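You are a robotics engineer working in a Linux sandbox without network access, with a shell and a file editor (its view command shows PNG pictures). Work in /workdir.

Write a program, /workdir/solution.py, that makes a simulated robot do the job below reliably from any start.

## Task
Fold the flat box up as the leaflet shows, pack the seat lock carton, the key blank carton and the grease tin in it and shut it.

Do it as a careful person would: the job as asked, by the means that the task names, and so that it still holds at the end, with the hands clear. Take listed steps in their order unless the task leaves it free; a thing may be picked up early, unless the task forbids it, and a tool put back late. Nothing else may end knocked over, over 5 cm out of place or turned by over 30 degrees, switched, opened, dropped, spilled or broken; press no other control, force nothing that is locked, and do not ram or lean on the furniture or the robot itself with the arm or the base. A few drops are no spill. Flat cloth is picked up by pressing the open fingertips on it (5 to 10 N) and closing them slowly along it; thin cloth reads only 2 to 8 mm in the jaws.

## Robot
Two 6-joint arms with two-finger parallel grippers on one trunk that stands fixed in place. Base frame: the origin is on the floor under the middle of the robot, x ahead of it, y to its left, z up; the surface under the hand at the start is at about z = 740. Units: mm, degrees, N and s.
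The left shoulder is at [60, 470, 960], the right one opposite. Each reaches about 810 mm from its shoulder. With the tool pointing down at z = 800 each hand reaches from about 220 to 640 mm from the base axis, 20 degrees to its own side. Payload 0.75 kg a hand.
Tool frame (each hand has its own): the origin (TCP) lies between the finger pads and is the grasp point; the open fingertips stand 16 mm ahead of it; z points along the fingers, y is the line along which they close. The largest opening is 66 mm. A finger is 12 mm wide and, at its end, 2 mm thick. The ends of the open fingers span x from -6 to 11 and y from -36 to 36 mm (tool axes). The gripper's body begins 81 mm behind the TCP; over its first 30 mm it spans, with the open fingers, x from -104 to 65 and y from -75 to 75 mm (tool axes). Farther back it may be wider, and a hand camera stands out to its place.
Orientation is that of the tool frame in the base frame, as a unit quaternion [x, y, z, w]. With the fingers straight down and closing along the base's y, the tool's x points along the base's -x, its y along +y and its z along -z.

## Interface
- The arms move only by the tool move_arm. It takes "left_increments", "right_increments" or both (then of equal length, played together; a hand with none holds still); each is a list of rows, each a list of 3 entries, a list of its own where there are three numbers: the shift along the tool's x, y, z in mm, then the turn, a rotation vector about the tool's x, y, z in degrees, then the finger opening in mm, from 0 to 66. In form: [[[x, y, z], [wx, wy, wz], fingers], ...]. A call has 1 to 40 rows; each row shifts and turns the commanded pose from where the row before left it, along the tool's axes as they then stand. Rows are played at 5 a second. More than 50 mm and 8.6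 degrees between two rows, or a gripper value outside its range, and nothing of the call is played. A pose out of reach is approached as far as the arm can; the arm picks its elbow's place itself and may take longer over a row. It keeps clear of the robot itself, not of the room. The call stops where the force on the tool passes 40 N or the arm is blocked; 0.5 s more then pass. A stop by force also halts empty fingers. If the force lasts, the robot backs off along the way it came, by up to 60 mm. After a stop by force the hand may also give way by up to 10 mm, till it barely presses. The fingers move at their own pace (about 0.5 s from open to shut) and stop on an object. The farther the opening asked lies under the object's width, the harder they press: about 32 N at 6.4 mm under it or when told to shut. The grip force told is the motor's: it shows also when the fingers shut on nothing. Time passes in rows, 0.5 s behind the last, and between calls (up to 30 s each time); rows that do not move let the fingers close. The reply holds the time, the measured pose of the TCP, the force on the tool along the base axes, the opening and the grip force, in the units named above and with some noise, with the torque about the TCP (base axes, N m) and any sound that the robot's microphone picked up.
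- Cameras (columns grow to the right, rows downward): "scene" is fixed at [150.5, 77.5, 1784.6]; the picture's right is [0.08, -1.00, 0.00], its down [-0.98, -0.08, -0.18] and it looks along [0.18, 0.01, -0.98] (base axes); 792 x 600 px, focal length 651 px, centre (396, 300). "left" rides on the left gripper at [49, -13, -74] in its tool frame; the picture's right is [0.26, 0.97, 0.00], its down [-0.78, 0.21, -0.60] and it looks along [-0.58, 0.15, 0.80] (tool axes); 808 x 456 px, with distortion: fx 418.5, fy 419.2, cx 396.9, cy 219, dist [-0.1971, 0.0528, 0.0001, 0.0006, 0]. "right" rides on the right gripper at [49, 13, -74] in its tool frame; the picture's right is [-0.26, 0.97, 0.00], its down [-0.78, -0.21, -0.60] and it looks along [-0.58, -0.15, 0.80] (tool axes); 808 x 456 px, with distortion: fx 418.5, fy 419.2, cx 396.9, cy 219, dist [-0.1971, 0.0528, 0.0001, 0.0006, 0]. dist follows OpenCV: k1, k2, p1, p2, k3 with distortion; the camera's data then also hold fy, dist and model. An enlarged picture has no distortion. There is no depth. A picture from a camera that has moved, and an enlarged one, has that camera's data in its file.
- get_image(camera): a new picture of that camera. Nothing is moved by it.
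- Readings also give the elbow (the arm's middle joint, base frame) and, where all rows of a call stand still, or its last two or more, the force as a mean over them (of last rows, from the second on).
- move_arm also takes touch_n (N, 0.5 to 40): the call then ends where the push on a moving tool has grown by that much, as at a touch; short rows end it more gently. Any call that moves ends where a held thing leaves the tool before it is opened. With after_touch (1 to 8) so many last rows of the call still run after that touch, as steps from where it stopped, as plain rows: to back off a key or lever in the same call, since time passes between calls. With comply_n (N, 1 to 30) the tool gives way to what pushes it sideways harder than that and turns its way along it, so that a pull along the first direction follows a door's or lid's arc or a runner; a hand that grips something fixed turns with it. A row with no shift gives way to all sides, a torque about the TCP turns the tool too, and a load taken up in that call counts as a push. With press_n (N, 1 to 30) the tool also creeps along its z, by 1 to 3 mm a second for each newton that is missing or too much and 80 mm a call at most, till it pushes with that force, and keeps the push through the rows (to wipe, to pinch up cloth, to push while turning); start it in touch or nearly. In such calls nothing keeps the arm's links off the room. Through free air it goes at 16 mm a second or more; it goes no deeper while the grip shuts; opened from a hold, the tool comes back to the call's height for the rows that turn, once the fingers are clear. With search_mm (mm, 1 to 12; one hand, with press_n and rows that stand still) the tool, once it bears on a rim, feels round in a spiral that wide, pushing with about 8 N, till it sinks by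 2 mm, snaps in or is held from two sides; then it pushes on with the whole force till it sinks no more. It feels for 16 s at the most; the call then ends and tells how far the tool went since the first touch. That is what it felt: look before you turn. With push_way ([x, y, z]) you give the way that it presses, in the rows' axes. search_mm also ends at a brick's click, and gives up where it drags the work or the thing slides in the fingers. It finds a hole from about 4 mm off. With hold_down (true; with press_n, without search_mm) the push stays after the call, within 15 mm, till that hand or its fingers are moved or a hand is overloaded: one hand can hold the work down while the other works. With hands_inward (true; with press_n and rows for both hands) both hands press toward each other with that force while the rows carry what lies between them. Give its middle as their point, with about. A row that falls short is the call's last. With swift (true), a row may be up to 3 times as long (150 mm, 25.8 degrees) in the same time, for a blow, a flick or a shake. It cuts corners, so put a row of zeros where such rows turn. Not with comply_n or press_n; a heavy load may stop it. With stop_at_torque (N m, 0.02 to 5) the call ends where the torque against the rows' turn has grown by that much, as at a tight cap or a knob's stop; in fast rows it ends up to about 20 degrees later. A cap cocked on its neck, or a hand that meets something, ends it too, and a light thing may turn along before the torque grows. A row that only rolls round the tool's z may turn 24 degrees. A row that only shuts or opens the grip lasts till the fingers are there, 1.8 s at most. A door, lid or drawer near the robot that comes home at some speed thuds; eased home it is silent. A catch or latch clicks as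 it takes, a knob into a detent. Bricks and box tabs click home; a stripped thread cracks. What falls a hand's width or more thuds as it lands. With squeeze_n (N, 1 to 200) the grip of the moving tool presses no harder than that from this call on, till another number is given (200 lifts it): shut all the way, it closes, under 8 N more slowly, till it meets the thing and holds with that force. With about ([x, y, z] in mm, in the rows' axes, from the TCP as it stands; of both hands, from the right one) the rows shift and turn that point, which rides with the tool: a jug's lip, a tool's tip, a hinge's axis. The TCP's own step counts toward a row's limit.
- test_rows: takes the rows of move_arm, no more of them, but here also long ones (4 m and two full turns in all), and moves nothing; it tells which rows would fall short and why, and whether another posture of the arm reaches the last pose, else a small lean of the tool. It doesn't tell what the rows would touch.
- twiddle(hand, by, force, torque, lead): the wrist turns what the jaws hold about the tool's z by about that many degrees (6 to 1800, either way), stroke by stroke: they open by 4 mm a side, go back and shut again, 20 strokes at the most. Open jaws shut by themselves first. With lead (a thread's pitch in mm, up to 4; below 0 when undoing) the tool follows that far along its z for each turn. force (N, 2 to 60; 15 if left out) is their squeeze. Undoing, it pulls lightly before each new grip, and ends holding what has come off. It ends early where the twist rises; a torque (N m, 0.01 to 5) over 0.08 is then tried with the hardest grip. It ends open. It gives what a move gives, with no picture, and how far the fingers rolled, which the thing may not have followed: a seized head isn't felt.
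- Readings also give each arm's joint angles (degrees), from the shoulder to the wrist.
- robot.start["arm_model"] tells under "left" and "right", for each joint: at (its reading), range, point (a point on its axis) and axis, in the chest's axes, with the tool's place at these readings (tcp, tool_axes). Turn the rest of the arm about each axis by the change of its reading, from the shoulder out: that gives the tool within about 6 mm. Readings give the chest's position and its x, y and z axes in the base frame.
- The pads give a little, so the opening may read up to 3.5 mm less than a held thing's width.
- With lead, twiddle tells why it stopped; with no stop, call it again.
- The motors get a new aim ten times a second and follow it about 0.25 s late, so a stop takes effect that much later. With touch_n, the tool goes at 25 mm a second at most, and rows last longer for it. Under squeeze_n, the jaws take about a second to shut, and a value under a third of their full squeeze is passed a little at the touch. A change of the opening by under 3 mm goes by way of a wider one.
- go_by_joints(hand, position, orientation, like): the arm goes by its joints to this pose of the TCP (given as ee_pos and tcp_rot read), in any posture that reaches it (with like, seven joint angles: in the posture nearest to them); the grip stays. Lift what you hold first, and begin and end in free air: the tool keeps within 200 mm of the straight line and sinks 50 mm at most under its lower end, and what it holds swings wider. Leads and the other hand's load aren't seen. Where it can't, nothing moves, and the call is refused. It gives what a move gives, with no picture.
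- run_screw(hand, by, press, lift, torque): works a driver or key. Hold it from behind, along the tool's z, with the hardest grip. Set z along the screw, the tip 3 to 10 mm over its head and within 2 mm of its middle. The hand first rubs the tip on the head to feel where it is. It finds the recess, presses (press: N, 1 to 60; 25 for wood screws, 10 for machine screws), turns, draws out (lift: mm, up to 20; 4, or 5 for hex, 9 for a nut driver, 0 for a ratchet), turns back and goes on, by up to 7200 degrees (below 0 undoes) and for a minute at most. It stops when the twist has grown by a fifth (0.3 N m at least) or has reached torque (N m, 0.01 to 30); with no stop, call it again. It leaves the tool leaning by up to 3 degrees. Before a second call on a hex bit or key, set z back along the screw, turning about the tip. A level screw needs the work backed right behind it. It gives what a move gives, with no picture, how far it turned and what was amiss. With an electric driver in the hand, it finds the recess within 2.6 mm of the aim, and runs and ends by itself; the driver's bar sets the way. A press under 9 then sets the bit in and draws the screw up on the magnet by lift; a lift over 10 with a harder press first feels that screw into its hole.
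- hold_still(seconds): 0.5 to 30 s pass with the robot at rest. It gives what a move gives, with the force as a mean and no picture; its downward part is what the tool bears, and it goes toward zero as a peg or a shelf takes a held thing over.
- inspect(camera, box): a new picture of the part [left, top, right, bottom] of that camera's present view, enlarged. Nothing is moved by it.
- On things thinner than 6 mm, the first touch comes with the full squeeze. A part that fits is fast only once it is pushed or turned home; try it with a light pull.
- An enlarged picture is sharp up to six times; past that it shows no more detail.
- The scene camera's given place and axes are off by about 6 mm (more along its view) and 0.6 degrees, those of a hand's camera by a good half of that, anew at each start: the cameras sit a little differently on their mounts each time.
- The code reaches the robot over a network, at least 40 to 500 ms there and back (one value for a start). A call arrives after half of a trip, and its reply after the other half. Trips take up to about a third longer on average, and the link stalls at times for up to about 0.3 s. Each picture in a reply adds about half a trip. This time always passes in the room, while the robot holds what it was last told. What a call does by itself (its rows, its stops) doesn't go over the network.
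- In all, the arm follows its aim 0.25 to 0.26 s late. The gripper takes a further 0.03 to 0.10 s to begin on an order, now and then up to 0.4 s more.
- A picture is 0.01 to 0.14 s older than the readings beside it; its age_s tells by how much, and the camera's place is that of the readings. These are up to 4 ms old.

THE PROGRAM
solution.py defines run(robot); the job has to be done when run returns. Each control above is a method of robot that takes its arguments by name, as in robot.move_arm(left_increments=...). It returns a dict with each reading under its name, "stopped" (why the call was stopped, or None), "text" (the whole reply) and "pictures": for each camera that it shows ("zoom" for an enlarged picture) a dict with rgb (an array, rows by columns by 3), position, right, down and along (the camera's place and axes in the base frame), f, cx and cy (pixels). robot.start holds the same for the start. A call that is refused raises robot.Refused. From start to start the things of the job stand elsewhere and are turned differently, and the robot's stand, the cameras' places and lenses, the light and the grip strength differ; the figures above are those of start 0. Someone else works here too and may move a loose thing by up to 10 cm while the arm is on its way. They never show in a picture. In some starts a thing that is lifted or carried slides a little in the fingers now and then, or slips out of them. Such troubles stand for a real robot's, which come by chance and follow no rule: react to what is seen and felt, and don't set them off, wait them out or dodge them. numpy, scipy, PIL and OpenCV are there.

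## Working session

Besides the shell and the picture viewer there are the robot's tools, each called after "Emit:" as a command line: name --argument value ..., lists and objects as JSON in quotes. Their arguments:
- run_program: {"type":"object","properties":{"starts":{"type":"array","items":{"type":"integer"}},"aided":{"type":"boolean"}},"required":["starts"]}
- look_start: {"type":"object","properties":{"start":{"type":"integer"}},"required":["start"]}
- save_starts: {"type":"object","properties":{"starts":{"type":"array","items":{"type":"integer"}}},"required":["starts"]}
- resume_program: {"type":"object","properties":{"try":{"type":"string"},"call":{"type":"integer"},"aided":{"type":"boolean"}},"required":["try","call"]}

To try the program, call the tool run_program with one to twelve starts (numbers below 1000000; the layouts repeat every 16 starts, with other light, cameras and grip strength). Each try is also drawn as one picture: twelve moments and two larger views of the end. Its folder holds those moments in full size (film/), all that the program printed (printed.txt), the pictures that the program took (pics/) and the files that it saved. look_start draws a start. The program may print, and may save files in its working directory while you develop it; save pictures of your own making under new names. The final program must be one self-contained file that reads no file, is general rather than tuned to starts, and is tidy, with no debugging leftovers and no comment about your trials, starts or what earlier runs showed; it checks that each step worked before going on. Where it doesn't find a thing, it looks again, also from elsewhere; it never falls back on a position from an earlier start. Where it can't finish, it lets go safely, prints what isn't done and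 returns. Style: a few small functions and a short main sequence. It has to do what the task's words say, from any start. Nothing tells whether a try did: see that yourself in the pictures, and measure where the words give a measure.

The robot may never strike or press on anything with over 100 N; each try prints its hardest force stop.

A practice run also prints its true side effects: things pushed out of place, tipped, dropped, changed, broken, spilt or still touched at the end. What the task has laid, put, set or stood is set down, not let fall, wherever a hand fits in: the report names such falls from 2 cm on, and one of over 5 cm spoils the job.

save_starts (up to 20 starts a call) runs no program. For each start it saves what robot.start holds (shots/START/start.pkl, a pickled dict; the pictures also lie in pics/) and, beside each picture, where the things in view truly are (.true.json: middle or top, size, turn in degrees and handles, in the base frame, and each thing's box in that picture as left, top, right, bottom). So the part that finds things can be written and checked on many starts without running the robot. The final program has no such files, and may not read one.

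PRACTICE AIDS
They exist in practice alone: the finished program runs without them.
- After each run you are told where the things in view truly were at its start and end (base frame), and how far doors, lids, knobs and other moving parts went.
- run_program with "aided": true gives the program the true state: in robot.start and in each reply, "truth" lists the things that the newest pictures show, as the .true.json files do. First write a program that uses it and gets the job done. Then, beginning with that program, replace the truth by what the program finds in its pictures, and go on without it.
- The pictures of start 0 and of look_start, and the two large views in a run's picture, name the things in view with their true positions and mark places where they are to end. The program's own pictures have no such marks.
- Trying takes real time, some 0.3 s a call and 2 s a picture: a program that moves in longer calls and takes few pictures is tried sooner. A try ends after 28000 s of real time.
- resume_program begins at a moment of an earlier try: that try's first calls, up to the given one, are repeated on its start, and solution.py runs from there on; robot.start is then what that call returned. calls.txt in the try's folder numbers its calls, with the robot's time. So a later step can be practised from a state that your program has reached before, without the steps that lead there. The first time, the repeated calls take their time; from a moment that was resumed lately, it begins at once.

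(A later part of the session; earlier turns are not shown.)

```bash
cd /workdir; ls; wc -l src/*
```

```text
bot.py
cal.py
cal0.py
col.py
d1.py
e1.py
e10.py
e11.py
e12.py
e13.py
e14.py
e15.py
e16.py
e17.py
e18.py
e19.py
e2.py
e20.py
e21.py
e22.py
e23.py
e24.py
e25.py
e26.py
e3.py
e4.py
e5.py
e6.py
e7.py
e8.py
e9.py
fits0.pkl
geo.py
kin.py
lay.pkl
lay.py
lib0.py
mk
model.py
mont.py
pics
plot.py
rect0.py
runs
shape.py
shots
sk.py
sk2.py
solution.py
src
start0
t1.py
t2.py
t3.py
t4.py
tv1.py
v1.py
v2.py
v3.py
v4.py
v5.py
v6.py
vis.py
  244 src/a_arms.py
  384 src/b_vision.py
  375 src/c_job.py
  300 src/d_skills.py
   20 src/e_main.py
 1323 total
```

```bash
cd /workdir; cat src/a_arms.py
```

```text
"""Folds the flat box, packs the two cartons and the tin in it and shuts it.

Both arms are first calibrated on the flat blank with their hand cameras. From then on a hinged model of the
box is fitted to the pictures before and after every step, and a step is repeated until they show it done.
Card springs back, so every crease is bent well past the angle that it is to keep.
Units are mm, degrees and N.
"""
import re
from itertools import product
from typing import NamedTuple

import cv2
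import numpy as np
from scipy import ndimage
from scipy.optimize import least_squares
from scipy.spatial.transform import Rotation

X, Y, Z = np.eye(3)
ZERO = np.zeros(3)
TABLE = 740.0
DOWN = np.diag([-1.0, 1.0, -1.0])  # tool axes with the fingers down, closing along y
TIP = np.array([3.0, 0.0, 16.0])  # middle between the fingertips, in tool axes


class Setback(Exception):
    """A step went wrong and may be tried again."""


class Unfinished(Exception):
    """The job cannot be finished."""


def turn(vector):
    """Rotation matrix of a rotation vector."""
    return cv2.Rodrigues(np.radians(vector))[0]


def turn_vector(matrix):
    return Rotation.from_matrix(matrix).as_rotvec(degrees=True)


def cos_sin(angle):
    return np.cos(np.radians(angle)), np.sin(np.radians(angle))


def raised(direction, angle):
    """A level direction, swung upward by an angle."""
    cos, sin = cos_sin(angle)
    return cos * direction + sin * Z


def unit(vector):
    return vector / (np.linalg.norm(vector, axis=-1, keepdims=True) + 1e-9)


# ---------------------------------------------------------------------------------------------------- arms

class Way(NamedTuple):
    """A pose of a hand, its opening, and the force that it is to exert at a point."""
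    place: np.ndarray
    axes: np.ndarray
    width: float
    force: np.ndarray = ZERO
    point: np.ndarray = ZERO

    def moved(self, shift):
        return Way(self.place + shift, self.axes, self.width)

    def at_least(self, height):
        return self.moved(max(0.0, TABLE + height - self.place[2]) * Z)


def line(start, end, step=22, swing=5):
    """Evenly spaced ways that lead from one pose to another."""
    shift, spin = end.place - start.place, turn_vector(start.axes.T @ end.axes)
    count = int(np.ceil(max(1, np.linalg.norm(shift) / step, np.linalg.norm(spin) / swing)))
    return [Way(start.place + k * shift, start.axes @ turn(k * spin), end.width)
            for k in np.arange(1, count + 1) / count]


def route(start, end, height):
    """Up to a height over the table and across, till over the end pose."""
    up = start.at_least(height)
    return line(start, up) + line(up, end.at_least(height), 30, 6)


class Arm:
    """Kinematics of one arm, and the commands that make its soft joints go where they should."""
    HINGES = (Z, Y, Y, X, Y, X)
    LINKS = np.array([(0, 0, 0), (60, 0, 300), (300, 0, 0), (0, 0, 0), (0, 0, 0), (200, 0, 0)], float)
    FLANGE = np.array([[0, 0, 1.0], [0, 1, 0], [-1, 0, 0]])
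    LOW = np.array([-175, -104, 2, -175, 6, -175])
    HIGH = np.array([175, 70, 178, 175, 126, 175])
    STIFFNESS = np.radians([80, 250, 200, 50, 100, 12])  # N m per degree
    FRICTION = np.array([[.15, .82, .47, .21, .24, .2], [0, .17, .04, 0, 0, 0]])  # degrees, and per 100 mm of reach
    SAG = np.array([[0, .34, -.14, 0, .1, 0], [0, .18, .15, 0, 0, 0]])
    DOUBT = np.repeat([2, 2, 5, .5, 3.3, .35], 3)  # of the joints' zeros, the base's pose and the camera's pose

    def __init__(self, name, reading):
        self.name = name
        self.side = 1 if name == "left" else -1
        self.shoulder = np.array([60.0, 470.0 * self.side, 960.0])
        self.error = np.zeros(18)
        self.adopt(reading, reading[name + "_width"])

    def chain(self, joints):
        """Place and axes of the TCP, and the origin and axis of every joint."""
        place, axes, origins, hinges = self.shoulder, np.eye(3), [], []
        for angle, hinge, link in zip(joints - [0, 0, 90, 0, 0, 0], self.HINGES, self.LINKS):
            origins.append(place)
            hinges.append(axes @ hinge)
            axes = axes @ turn(angle * hinge)
            place = place + axes @ link
        return place, axes @ self.FLANGE, np.array(origins), np.array(hinges)

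    def inverse(self, place, axes):
        wrist = place - 200 * axes[:, 2] - self.shoulder
        span, upper = np.linalg.norm(wrist), np.hypot(60, 300)
        heading, rise = np.degrees([np.arctan2(wrist[1], wrist[0]), np.arcsin(wrist[2] / span)])
        cosines = (span ** 2 + 60 ** 2) / (2 * upper * span), (span ** 2 - 60 ** 2) / (600 * span)
        at_shoulder, at_wrist = np.degrees(np.arccos(np.clip(cosines, -1, 1)))
        lean, pitch = np.degrees(np.arctan2(300, 60)) - rise - at_shoulder, at_wrist - rise
        rest = (turn(heading * Z) @ turn(pitch * Y)).T @ axes @ self.FLANGE.T
        bend = np.arccos(np.clip(rest[0, 0], -1, 1))
        return np.r_[heading, lean, pitch + 90 - lean,
                     np.degrees([np.arctan2(rest[1, 0], -rest[2, 0]), bend, np.arctan2(rest[0, 1], rest[0, 2])])]

    def read(self, reading):
        """The pose as the motors tell it."""
        return (np.array(reading[self.name + "_ee_pos"], float),
                Rotation.from_quat(reading[self.name + "_tcp_rot"]).as_matrix())

    def true_pose(self, joints, error):
        place, axes = self.chain(joints + error[:6])[:2]
        tilt = turn(error[9:12])
        return self.shoulder + error[6:9] + tilt @ (place - self.shoulder), tilt @ axes

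    def true_camera(self, told, reading, error):
        place, axes = self.read(reading)
        true_place, true_axes = self.true_pose(self.inverse(place, axes), error)
        return told._replace(place=true_place + true_axes @ (axes.T @ (told.place - place) + error[12:15]),
                             axes=true_axes @ turn(error[15:]) @ axes.T @ told.axes)

    def solve(self, way):
        """The joint readings at which the hand truly has this pose."""
        back = turn(self.error[9:12]).T
        place = self.shoulder + back @ (way.place - self.shoulder - self.error[6:9])
        return self.inverse(place, back @ way.axes) - self.error[:6]

    def margin(self, ways):
        """How far a path keeps from the joints' limits; below zero where the arm cannot follow it."""
        joints = np.array([self.solve(way) for way in ways])
        jump = np.abs(np.diff(joints, axis=0)).max(initial=0)
        return min((joints - self.LOW).min() - 1.5, (self.HIGH - joints).min() - 1.5, 60 - jump)

    def adopt(self, reading, width):
        """Takes the measured pose as the commanded one, as the robot does after a stop."""
        self.commanded = self.read(reading)
        self.joints = self.inverse(*self.commanded)
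        self.way = Way(*self.true_pose(self.joints, self.error), width)
        self.heading, self.bias, self.samples = np.zeros((3, 6))

    def command(self, way):
        """The pose to ask for: beyond the way by the joints' friction and by what they give under the force."""
        joints = self.solve(way)
        self.heading = np.clip(self.heading + (joints - self.joints) / 0.12, -1, 1)
        self.joints, self.way = joints, way
        place, _, origins, hinges = self.chain(joints)
        reach = np.array([1, (np.linalg.norm((origins[3] - origins[0])[:2]) - 450) / 100])
        levers = (place - origins + way.point - way.place) / 1000
        give = (np.cross(levers, way.force) * hinges).sum(1) / self.STIFFNESS
        return self.chain(joints + give + reach @ self.FRICTION * self.heading - reach @ self.SAG - self.bias)[:2]

    def learn(self, reading):
        """After a free move, takes up what the joints have missed their aim by."""
        turned = np.abs(self.heading) > 0.99
        self.samples = self.samples + turned
        miss = np.clip(self.inverse(*self.read(reading)) - self.joints, -1, 1)
        self.bias = self.bias + turned * np.maximum(0.3, 1 / (self.samples + 0.2)) * miss


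def rows_for(step):
    """The rows of move_arm that take each arm to its way."""
    moves = {}
    for arm, way in step.items():
        (place, axes), arm.commanded = arm.commanded, arm.command(way)
        moves[arm] = axes.T @ (arm.commanded[0] - place), turn_vector(axes.T @ arm.commanded[1])
    count = 1 + int(max(max(np.linalg.norm(shift) / 48, np.linalg.norm(spin) / 8.3) for shift, spin in moves.values()))
    return [{arm: [(turn(-spin * k / count) @ shift / count).tolist(), (spin / count).tolist(),
                   float(np.clip(arm.way.width, 0, 66))] for arm, (shift, spin) in moves.items()}
            for k in range(count)]


class Rig:
    """The robot's two arms, moved by their true poses in the base frame."""

    def __init__(self, robot):
        self.robot, self.reading = robot, robot.start
        self.arms = [Arm(name, robot.start) for name in ("left", "right")]

    def play(self, paths, carrying=False):
        """Moves arms along lists of ways, together. Card that lets go of a finger is no reason to give up."""
        for arm, ways in paths.items():
            if arm.margin(ways) < 0:
                raise Setback(f"out of the {arm.name} arm's reach")
        length = max(len(ways) for ways in paths.values())
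        steps = [{arm: ways[min(i, len(ways) - 1)] for arm, ways in paths.items()} for i in range(length)]
        rows = [(i, row) for i, step in enumerate(steps) for row in rows_for(step)]
        for first in range(0, len(rows), 40):
            self.reading = self.robot.move_arm(
                **{arm.name + "_increments": [row[arm] for _, row in rows[first:first + 40]] for arm in paths})
            stop = self.reading["stopped"] or ("out of reach" in self.reading["text"] and "out of reach")
            if stop:
                for arm in paths:
                    arm.adopt(self.reading, self.reading[arm.name + "_width"])
                if carrying or "held thing" not in stop:
                    raise Setback(stop)
                row = first + int(re.search(r"stopped in row (\d+)", self.reading["text"]).group(1))
                if row < len(rows) - 1:
                    self.play({arm: [step[arm] for step in steps[rows[row + 1][0]:]] for arm in paths})
                return

    def glide(self, paths, carrying=False):
        """Moves through free air, which also shows how the joints follow."""
        self.play(paths, carrying)
        for arm in paths:
            arm.learn(self.reading)

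    def go(self, arm, way, step=22):
        self.glide({arm: line(arm.way, way, step)})

    def travel(self, arm, way, height=130, carrying=False):
        """Up, across and down to a pose, slowly at the end."""
        self.glide({arm: route(arm.way, way, height)}, carrying)
        self.glide({arm: line(arm.way, way.moved(12 * Z), 20) + [way.moved(5 * Z), way]}, carrying)

    def grip(self, arm, width, squeeze=200):
        """Moves only the fingers, and tells the opening that they come to."""
        self.reading = self.robot.move_arm(squeeze_n=squeeze,
                                           **{arm.name + "_increments": [[[0, 0, 0], [0, 0, 0], width]]})
        arm.way = arm.way._replace(width=width)
        if self.reading["stopped"]:
            arm.adopt(self.reading, width)
        return self.reading[arm.name + "_width"]
```

```bash
cd /workdir; cat src/b_vision.py
```

```text
# ------------------------------------------------------------------------------------------------- the box
# Box axes: the origin is on the table under the middle of the base, x points away from the robot and y
# toward the lid. With the lid on the robot's right they are a mirror image, and the arms swap roles.

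CARD = 2.8
SIDES = {"far": 1, "near": -1}


class Panel(NamedTuple):
    parent: str
    pivot: tuple
    axis: np.ndarray
    outline: list


def both_halves(half):
    return half + [(-x, y) for x, y in reversed(half)]


def one_half(points, sign):
    return [(sign * x, y) for x, y in points][::sign]


PANELS = {
    "base": Panel(None, (0, 0), X, both_halves([(81.5, -69.1), (81.5, 69.2)])),
    "front": Panel("base", (0, -69.1), -X, both_halves([(83.2, -116), (83.2, -69.1)])),
    "top": Panel("front", (0, -116), -X, both_halves([(79, -122.9), (79, -116)])),
    "inner": Panel("top", (0, -122.9), -X,
                   both_halves([(26, -167), (28, -170.3), (60, -170.3), (62, -167), (76, -167), (79, -122.9)])),
    "back": Panel("base", (0, 69.2), X, both_halves([(81.5, 69.2), (81.5, 116.2)])),
    "lid": Panel("back", (0, 116.2), X, both_halves([(77.8, 116.2), (77.8, 244)])),
    "flap": Panel("lid", (0, 244), X, both_halves([(72, 244), (60.6, 282.6)])),
}
for _name, _sign in SIDES.items():
    PANELS[_name + " side"] = Panel("base", (81.5 * _sign, 0), -_sign * Y, one_half(
        [(81.5, -66.3), (128.5, -66.3), (128.5, 66.3), (81.5, 66.3)], _sign))
    PANELS[_name + " front ear"] = Panel(_name + " side", (0, -65.7), -X, one_half(
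        [(84.6, -125), (117, -125), (126.8, -105.5), (126.8, -65.7), (84.6, -65.7)], _sign))
    PANELS[_name + " back ear"] = Panel(_name + " side", (0, 65.7), X, one_half(
        [(84.6, 65.7), (126.8, 65.7), (126.8, 100.6), (117, 120.2), (84.6, 120.2)], _sign))
    PANELS[_name + " wing"] = Panel("lid", (76.9 * _sign, 0), -_sign * Y, one_half(
        [(76.9, 122.8), (84, 123.7), (92.4, 128.8), (101, 137.6), (108.5, 149.5), (116, 165), (116, 222.3),
         (76.9, 237)], _sign))


def rim_samples():
    """Points along all panels' rims: their panel, place, outward normal and whether the card is cut there."""
    samples = []
    for index, (name, panel) in enumerate(PANELS.items()):
        hinged = [other for other in PANELS.values() if other.parent and (other is panel or other.parent == name)]
        corners = np.c_[panel.outline, np.zeros(len(panel.outline))]
        for start, end in zip(corners, np.roll(corners, -1, 0)):
            length, along = np.linalg.norm(end - start), unit(end - start)
            for distance in np.linspace(2, length - 2, int(length / 5) + 1) if length > 5 else ():
                point = start + distance * along
                cut = all(np.linalg.norm(np.cross(point - (*other.pivot, 0), other.axis)) > 1.5 for other in hinged)
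                samples.append((index, point, np.cross(along, Z), cut))
    return [np.array(column) for column in zip(*samples)]


RIM_PANEL, RIM_POINT, RIM_NORMAL, RIM_CUT = rim_samples()


class Box:
    """Where the box lies (x, y, yaw), on which side its lid is, and how far each panel is folded."""

    def __init__(self, lid, state):
        self.lid, self.state = lid, state
        self.origin = np.array([self["x"], self["y"], TABLE])
        self.axes = turn(self["yaw"] * Z) @ np.diag([1.0, lid, 1.0])
        frames = {None: (self.axes, self.origin)}
        for name, panel in PANELS.items():
            axes, shift = frames[panel.parent]
            fold, pivot = turn(self[name] * panel.axis), np.array([*panel.pivot, CARD / 2])
            frames[name] = axes @ fold, shift + axes @ (pivot - fold @ pivot)
        self.turns, self.shifts = (np.array(column) for column in zip(*list(frames.values())[1:]))

    def __getitem__(self, name):
        return self.state.get(name, 0.0)

    def changed(self, changes):
        return Box(self.lid, {**self.state, **changes})

    def world(self, way):
        """A way given in box axes, in the base frame."""
        return Way(self.origin + self.axes @ way.place, self.axes @ way.axes @ np.diag([1, self.lid, 1]),
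                   way.width, self.axes @ way.force, self.origin + self.axes @ way.point)

    def rim(self, level=CARD / 2, chosen=slice(None)):
        """The rim samples at a level within the card: places, outward normals and their panels' normals."""
        turns = self.turns[RIM_PANEL[chosen]]
        faces = turns[:, :, 2]
        places = np.einsum("nij,nj->ni", turns, RIM_POINT[chosen]) + self.shifts[RIM_PANEL[chosen]]
        return places + np.reshape(level, (-1, 1)) * faces, np.einsum("nij,nj->ni", turns, RIM_NORMAL[chosen]), faces

    def slabs(self):
        """The corners of each panel."""
        return [np.array([(*corner, level) for corner in panel.outline for level in (0, CARD)]) @ axes.T + shift
                for panel, axes, shift in zip(PANELS.values(), self.turns, self.shifts)]


# ------------------------------------------------------------------------------------------------ pictures

class Camera(NamedTuple):
    """A pinhole camera; its axes are right, down and along."""
    place: np.ndarray
    axes: np.ndarray
    focal: float
    centre: np.ndarray

    def project(self, points):
        local = (points - self.place) @ self.axes
        return self.centre + self.focal * local[..., :2] / np.maximum(local[..., 2:], 10)

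    def on_plane(self, pixels, height):
        """Where the rays through these pixels meet a level plane."""
        rays = np.concatenate([pixels - self.centre, np.full((*pixels.shape[:-1], 1), self.focal)], -1) @ self.axes.T
        return self.place + rays * (height - self.place[2]) / rays[..., 2:]


def sample(image, pixels):
    pixels = pixels.astype(np.float32)
    return cv2.remap(image, pixels[..., 0], pixels[..., 1], cv2.INTER_LINEAR)


def disc(radius):
    return cv2.getStructuringElement(cv2.MORPH_ELLIPSE, (2 * int(radius) + 1,) * 2)


def grown(mask, radius):
    return ndimage.distance_transform_edt(~mask) <= radius


def pinhole(picture):
    """A picture of the robot as colours and a camera without distortion."""
    axes = Rotation.from_matrix(np.stack([picture[name] for name in ("right", "down", "along")], 1)).as_matrix()
    rgb, focal, centre = picture["rgb"], picture["f"], np.array([picture["cx"], picture["cy"]]) - 0.5
    if "dist" in picture:
        lens = np.array([[focal, 0, centre[0]], [0, picture["fy"], centre[1]], [0, 0, 1]])
        focal = 0.9 * focal
        ideal = np.array([[focal, 0, centre[0]], [0, focal, centre[1]], [0, 0, 1]])
        rgb = cv2.undistort(rgb, lens, np.array(picture["dist"], float), None, ideal)
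    return rgb, Camera(np.array(picture["position"], float), axes, focal, centre)


class View:
    """A picture, with the colour measures that tell card, table, goods and robot apart."""

    def __init__(self, rgb, camera):
        self.rgb, self.camera = rgb, camera
        self.pixel = (camera.place[2] - TABLE) / camera.focal / max(0.5, -camera.axes[2, 2])  # mm on the table
        self.red, self.green, self.blue = cv2.split(np.log(cv2.GaussianBlur(np.float32(rgb), (0, 0), 0.8) + 4))
        self.tan = self.red - self.blue
        bright = self.red > np.percentile(self.red, 85) - 0.65
        self.goods = {"red": self.red - self.green > 0.75, "blue": self.tan < -0.55,
                      "yellow": (self.green - self.blue > 0.95) & (self.red - self.green < 0.5)}
        goods = cv2.morphologyEx(np.any(list(self.goods.values()), 0).astype(np.uint8), cv2.MORPH_OPEN, disc(1))
        robot = ~bright & (goods == 0) & (self.tan < np.percentile(self.tan[bright], 30) + 0.05)
        self.robot = cv2.dilate(cv2.morphologyEx(robot.astype(np.uint8), cv2.MORPH_OPEN, disc(3)), disc(3)) > 0
        self.clear = ~self.robot & (cv2.dilate(goods, disc(3)) == 0)

    def from_above(self):
        """The table as this camera would show it if it looked straight down, at 4 mm a pixel."""
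        place = self.camera.place
        camera = Camera(place, np.stack([-Y, -X, -Z], 1), (place[2] - TABLE) / 4, (np.array([640, 760]) - place[1::-1]) / 4)
        pixels = np.moveaxis(np.mgrid[:170, :320][::-1], 0, -1)
        smooth = cv2.GaussianBlur(self.rgb, (0, 0), max(0.3, 1.2 / self.pixel))
        return View(sample(smooth, self.camera.project(camera.on_plane(pixels, TABLE))), camera)

    def covered(self, solids):
        """The pixels that some convex solids cover."""
        mask = np.zeros(self.tan.shape, np.uint8)
        for corners in solids:
            cv2.fillConvexPoly(mask, cv2.convexHull(np.int32(16 * self.camera.project(corners))), 1, shift=4)
        return mask > 0

    def cardness(self, box):
        """From 1 on card to -1 on the table, whose colour is taken from round the box; 0 where it is hidden."""
        inside = self.covered(box.slabs())
        ring = grown(inside, 50 / self.pixel) & ~inside & self.clear
        level = np.percentile(self.tan[ring if ring.any() else self.clear], 40)
        return np.float32(np.clip((self.tan - level - 0.11) / 0.06, -1, 1) * self.clear)

    def flutes(self):
        """High along the dark cut edges of raised card."""
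        lines = cv2.morphologyEx(self.red, cv2.MORPH_BLACKHAT, disc(max(2, 3 / self.pixel)))
        lines = cv2.GaussianBlur(lines, (0, 0), 1.2 / self.pixel)
        return np.float32((np.clip(lines / 0.2, 0, 1) - 0.25) * self.clear)


def locate(views, box, swing):
    """Searches the table for the box's outline, turned by up to `swing`. Gives the best match and its share."""
    tops = [view.from_above() for view in views]
    maps = [cv2.copyMakeBorder(top.cardness(box), *[80] * 4, cv2.BORDER_CONSTANT) for top in tops]
    shifts = 4.0 * np.stack([np.mgrid[80:-81:-1, 80:-81:-1][axis] for axis in (0, 1)], -1)
    best = -np.inf, box
    for spin in np.arange(-swing, swing + 1, 3):
        guess = box.changed({"yaw": box["yaw"] + spin})
        score = area = 0
        for top, cardness in zip(tops, maps):
            inside = top.covered(guess.slabs())
            score = score + cv2.matchTemplate(cardness, np.float32(2.0 * inside - grown(inside, 6)), cv2.TM_CCORR)
            area += grown(inside, 6).sum()
        score = score / area - 2e-4 * (np.linalg.norm(shifts, axis=-1) + 2 * abs(spin)) * (swing < 90)
        if score.max() > best[0]:
            x, y = guess.origin[:2] + shifts.reshape(-1, 2)[score.argmax()]
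            best = score.max(), guess.changed({"x": x, "y": y})
    return best[1], best[0]


def find_folds(views, box, expected):
    """Searches the angles of some panels: first on the way to those expected, then each by itself."""
    maps = [(view, view.cardness(box), view.flutes()) for view in views]

    def match(guess, names):
        cut = RIM_CUT & np.isin(RIM_PANEL, [i for i, (name, panel) in enumerate(PANELS.items())
                                            if name in names or panel.parent in names])
        (places, normals, _), slabs = guess.rim(chosen=cut), guess.slabs()
        total = 0
        for view, cardness, flutes in maps:
            facing = np.clip((unit(view.camera.place - places) * normals).sum(1), 0, 1)
            total += cardness[view.covered(slabs)].sum() * view.pixel ** 2
            total += 30 * facing @ sample(flutes, view.camera.project(places)[None])[0]
        return total

    found = max((box.changed({name: box[name] + share * (angle - box[name]) for name, angle in expected.items()})
                 for share in np.arange(0, 1.4, 0.05)), key=lambda guess: match(guess, expected))
    for name in expected:
        found = max((found.changed({name: max(0.0, found[name] + change)}) for change in range(-24, 25, 3)),
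                    key=lambda guess: match(guess, [name]) - 3 * abs(guess[name] - found[name]))
    return found


class Edges(NamedTuple):
    """Where a picture shows some of the box's rim samples, measured across the rim."""
    chosen: np.ndarray
    levels: np.ndarray
    pixels: np.ndarray
    normals: np.ndarray

    def misses(self, camera, box):
        return ((camera.project(box.rim(self.levels, self.chosen)[0]) - self.pixels) * self.normals).sum(1)


def find_edges(view, box, reach):
    """Looks up to `reach` pixels to either side of the box's outline for the step from card to table."""
    places, normals, faces = box.rim()
    sight = view.camera.place - places
    levels = CARD * (((sight * faces).sum(1) > 0) != ((sight * normals).sum(1) > 0))
    places = box.rim(levels)[0]
    pixels = view.camera.project(places)
    across = unit(view.camera.project(places + np.cross(faces, normals)) - pixels)[:, ::-1] * [1, -1]
    inside = np.float32(view.covered(box.slabs()))
    before, behind = sample(inside, pixels + np.array([-2, 2])[:, None, None] * across)
    across *= np.sign(before - behind)[:, None]
    outer = (abs(before - behind) > 0.5) & (sample(inside, (pixels + 7 * across)[None])[0] == 0)

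    offsets = np.arange(-reach - 5, reach + 6)
    probes = pixels[:, None] + offsets[:, None] * across[:, None]
    steps = ndimage.correlate1d(sample(view.tan, probes), np.array([1, 1, 1, 1, 0, -1, -1, -1, -1]) / 4)[:, 4:-4]
    clear = ndimage.minimum_filter1d(sample(np.float32(view.clear), probes), 9)[:, 5:-5] > 0.9
    left, middle, right = steps[:, :-2], steps[:, 1:-1], steps[:, 2:]
    peaks = (middle >= left) & (middle > right) & (middle > 0.08) & clear
    best = np.arange(len(pixels)), (peaks * np.minimum(middle, 0.3) * (1 - 0.4 * abs(offsets[5:-5]) / reach)).argmax(1)
    found = offsets[5:-5][best[1]] + 0.5 * ((left - right) / (left - 2 * middle + right - 1e-9))[best]
    chosen = np.flatnonzero(outer & peaks.any(1))
    return Edges(chosen, levels[chosen], (pixels + found[:, None] * across)[chosen], across[chosen])


def fit_box(views, box, loose):
    """Fits the box's place and its loose panels to its outline. Also gives how many rim samples agree."""
    names = ["x", "y", "yaw", *loose]
    start = np.array([box[name] for name in names])
    doubt = np.array([8, 8, 3] + [3] * len(loose))
    for reach in (10, 5, 2.5):
        found = [(view, find_edges(view, box, int(reach / view.pixel) + 1)) for view in views]

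        def misses(values):
            guess = box.changed(dict(zip(names, values)))
            return np.concatenate([edges.misses(view.camera, guess) * view.pixel * weight
                                   for (view, edges), weight in zip(found, (1, 0.4, 0.4))] + [(values - start) / doubt])

        fit = least_squares(misses, [box[name] for name in names], loss="cauchy", f_scale=reach / 4, xtol=1e-4)
        box = box.changed(dict(zip(names, fit.x)))
    return box, (abs(fit.fun[:-len(names)]) < 1).sum()


# --------------------------------------------------------------------------------------------- calibration

class Stand:
    """The mount of the scene camera."""
    name = "scene"
    DOUBT = np.array([4, 4, 8, .5, .5, .5])

    def __init__(self):
        self.error = np.zeros(6)

    def true_camera(self, told, reading, error):
        return told._replace(place=told.place + error[:3], axes=turn(error[3:]) @ told.axes)


class Shot(View):
    """A view from a camera on the stand or on an arm, placed by what is known of that mount's errors."""

    def __init__(self, mount, reading):
        rgb, self.told = pinhole(reading["pictures"].get(mount.name) or reading["pictures"]["zoom"])
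        self.mount, self.reading = mount, reading
        super().__init__(rgb, self.camera_for(mount.error))

    def camera_for(self, error):
        return self.mount.true_camera(self.told, self.reading, error)


def adjust(sightings, box, scale):
    """Fits the mounts' errors and the blank's place to the edges seen in some shots."""
    mounts = list(dict.fromkeys(shot.mount for shot in sightings))
    splits = np.cumsum([len(mount.error) for mount in mounts])

    def unpack(values):
        *errors, place = np.split(values, splits)
        return dict(zip(mounts, errors)), box.changed(dict(zip(("x", "y", "yaw"), place)))

    def misses(values):
        errors, guess = unpack(values)
        seen = np.concatenate([edges.misses(shot.camera_for(errors[shot.mount]), guess)
                               for shot, edges in sightings.items()])
        return np.concatenate([np.arctan(seen / scale) * scale] + [3 * errors[m] / m.DOUBT for m in mounts])

    start = np.concatenate([mount.error for mount in mounts] + [[box["x"], box["y"], box["yaw"]]])
    errors, box = unpack(least_squares(misses, start, max_nfev=8, x_scale="jac").x)
    for shot in sightings:
        shot.mount.error = errors[shot.mount]
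        shot.camera = shot.camera_for(shot.mount.error)
    return box


# --------------------------------------------------------------------------------------------------- goods

class Item(NamedTuple):
    """One of the things to pack; where it is, its place is the middle of its underside."""
    name: str
    colour: str
    size: tuple
    place: np.ndarray = None
    yaw: float = 0.0

    @property
    def round(self):
        return self.size[0] == self.size[1]

    def corners(self):
        ring = np.transpose(cos_sin(np.arange(0, 360, 15))) if self.round else product((-1, 1), repeat=2)
        corners = np.array([(x / 2, y / 2, z) for x, y in ring for z in (0, 1)]) * self.size
        return corners @ turn(self.yaw * Z).T + self.place


ITEMS = (Item("grease tin", "red", (44, 44, 20)), Item("key blank carton", "yellow", (62, 34, 18)),
         Item("seat lock carton", "blue", (85, 42, 22)))


def find_item(view, item):
    """The item as it best fits the largest patch of its colour within reach, or None."""
    mask = cv2.morphologyEx(np.uint8(view.goods[item.colour]), cv2.MORPH_CLOSE, disc(max(1, 4 / view.pixel)))
    patches = [hull[:, 0] for hull in map(cv2.convexHull, cv2.findContours(mask, cv2.RETR_EXTERNAL, 1)[0])]
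    grounds = [np.float32(view.camera.on_plane(patch, TABLE + item.size[2] / 2)[:, :2]) for patch in patches]
    areas = [cv2.contourArea(ground) * (abs(ground.mean(0) - (420, 0)) < (300, 580)).all() for ground in grounds]
    if max(areas, default=0) < 0.3 * item.size[0] * item.size[1]:
        return None
    patch, (middle, _, slant) = patches[np.argmax(areas)], cv2.minAreaRect(grounds[np.argmax(areas)])
    ways = np.transpose(cos_sin(np.arange(0, 360, 10)))
    ways = ways[sample(np.float32(~view.robot), (patch[(patch @ ways.T).argmax(0)] + 3 * ways)[None])[0] > 0.9]
    if len(ways) < 18:
        return None

    def misses(values):
        outline = view.camera.project(item._replace(place=values[:3], yaw=values[3]).corners())
        beyond = (outline @ ways.T).max(0) - (patch @ ways.T).max(0) - values[4]
        return np.r_[beyond * view.pixel, (values[2] - TABLE) / 3, values[4] - 0.7]

    fit = min((least_squares(misses, [*middle, TABLE, yaw, 0], loss="soft_l1") for yaw in (slant, slant + 90)),
              key=lambda fit: fit.cost)
    return item._replace(place=fit.x[:3], yaw=fit.x[3]) if np.percentile(abs(fit.fun), 80) < 2.5 else None
```

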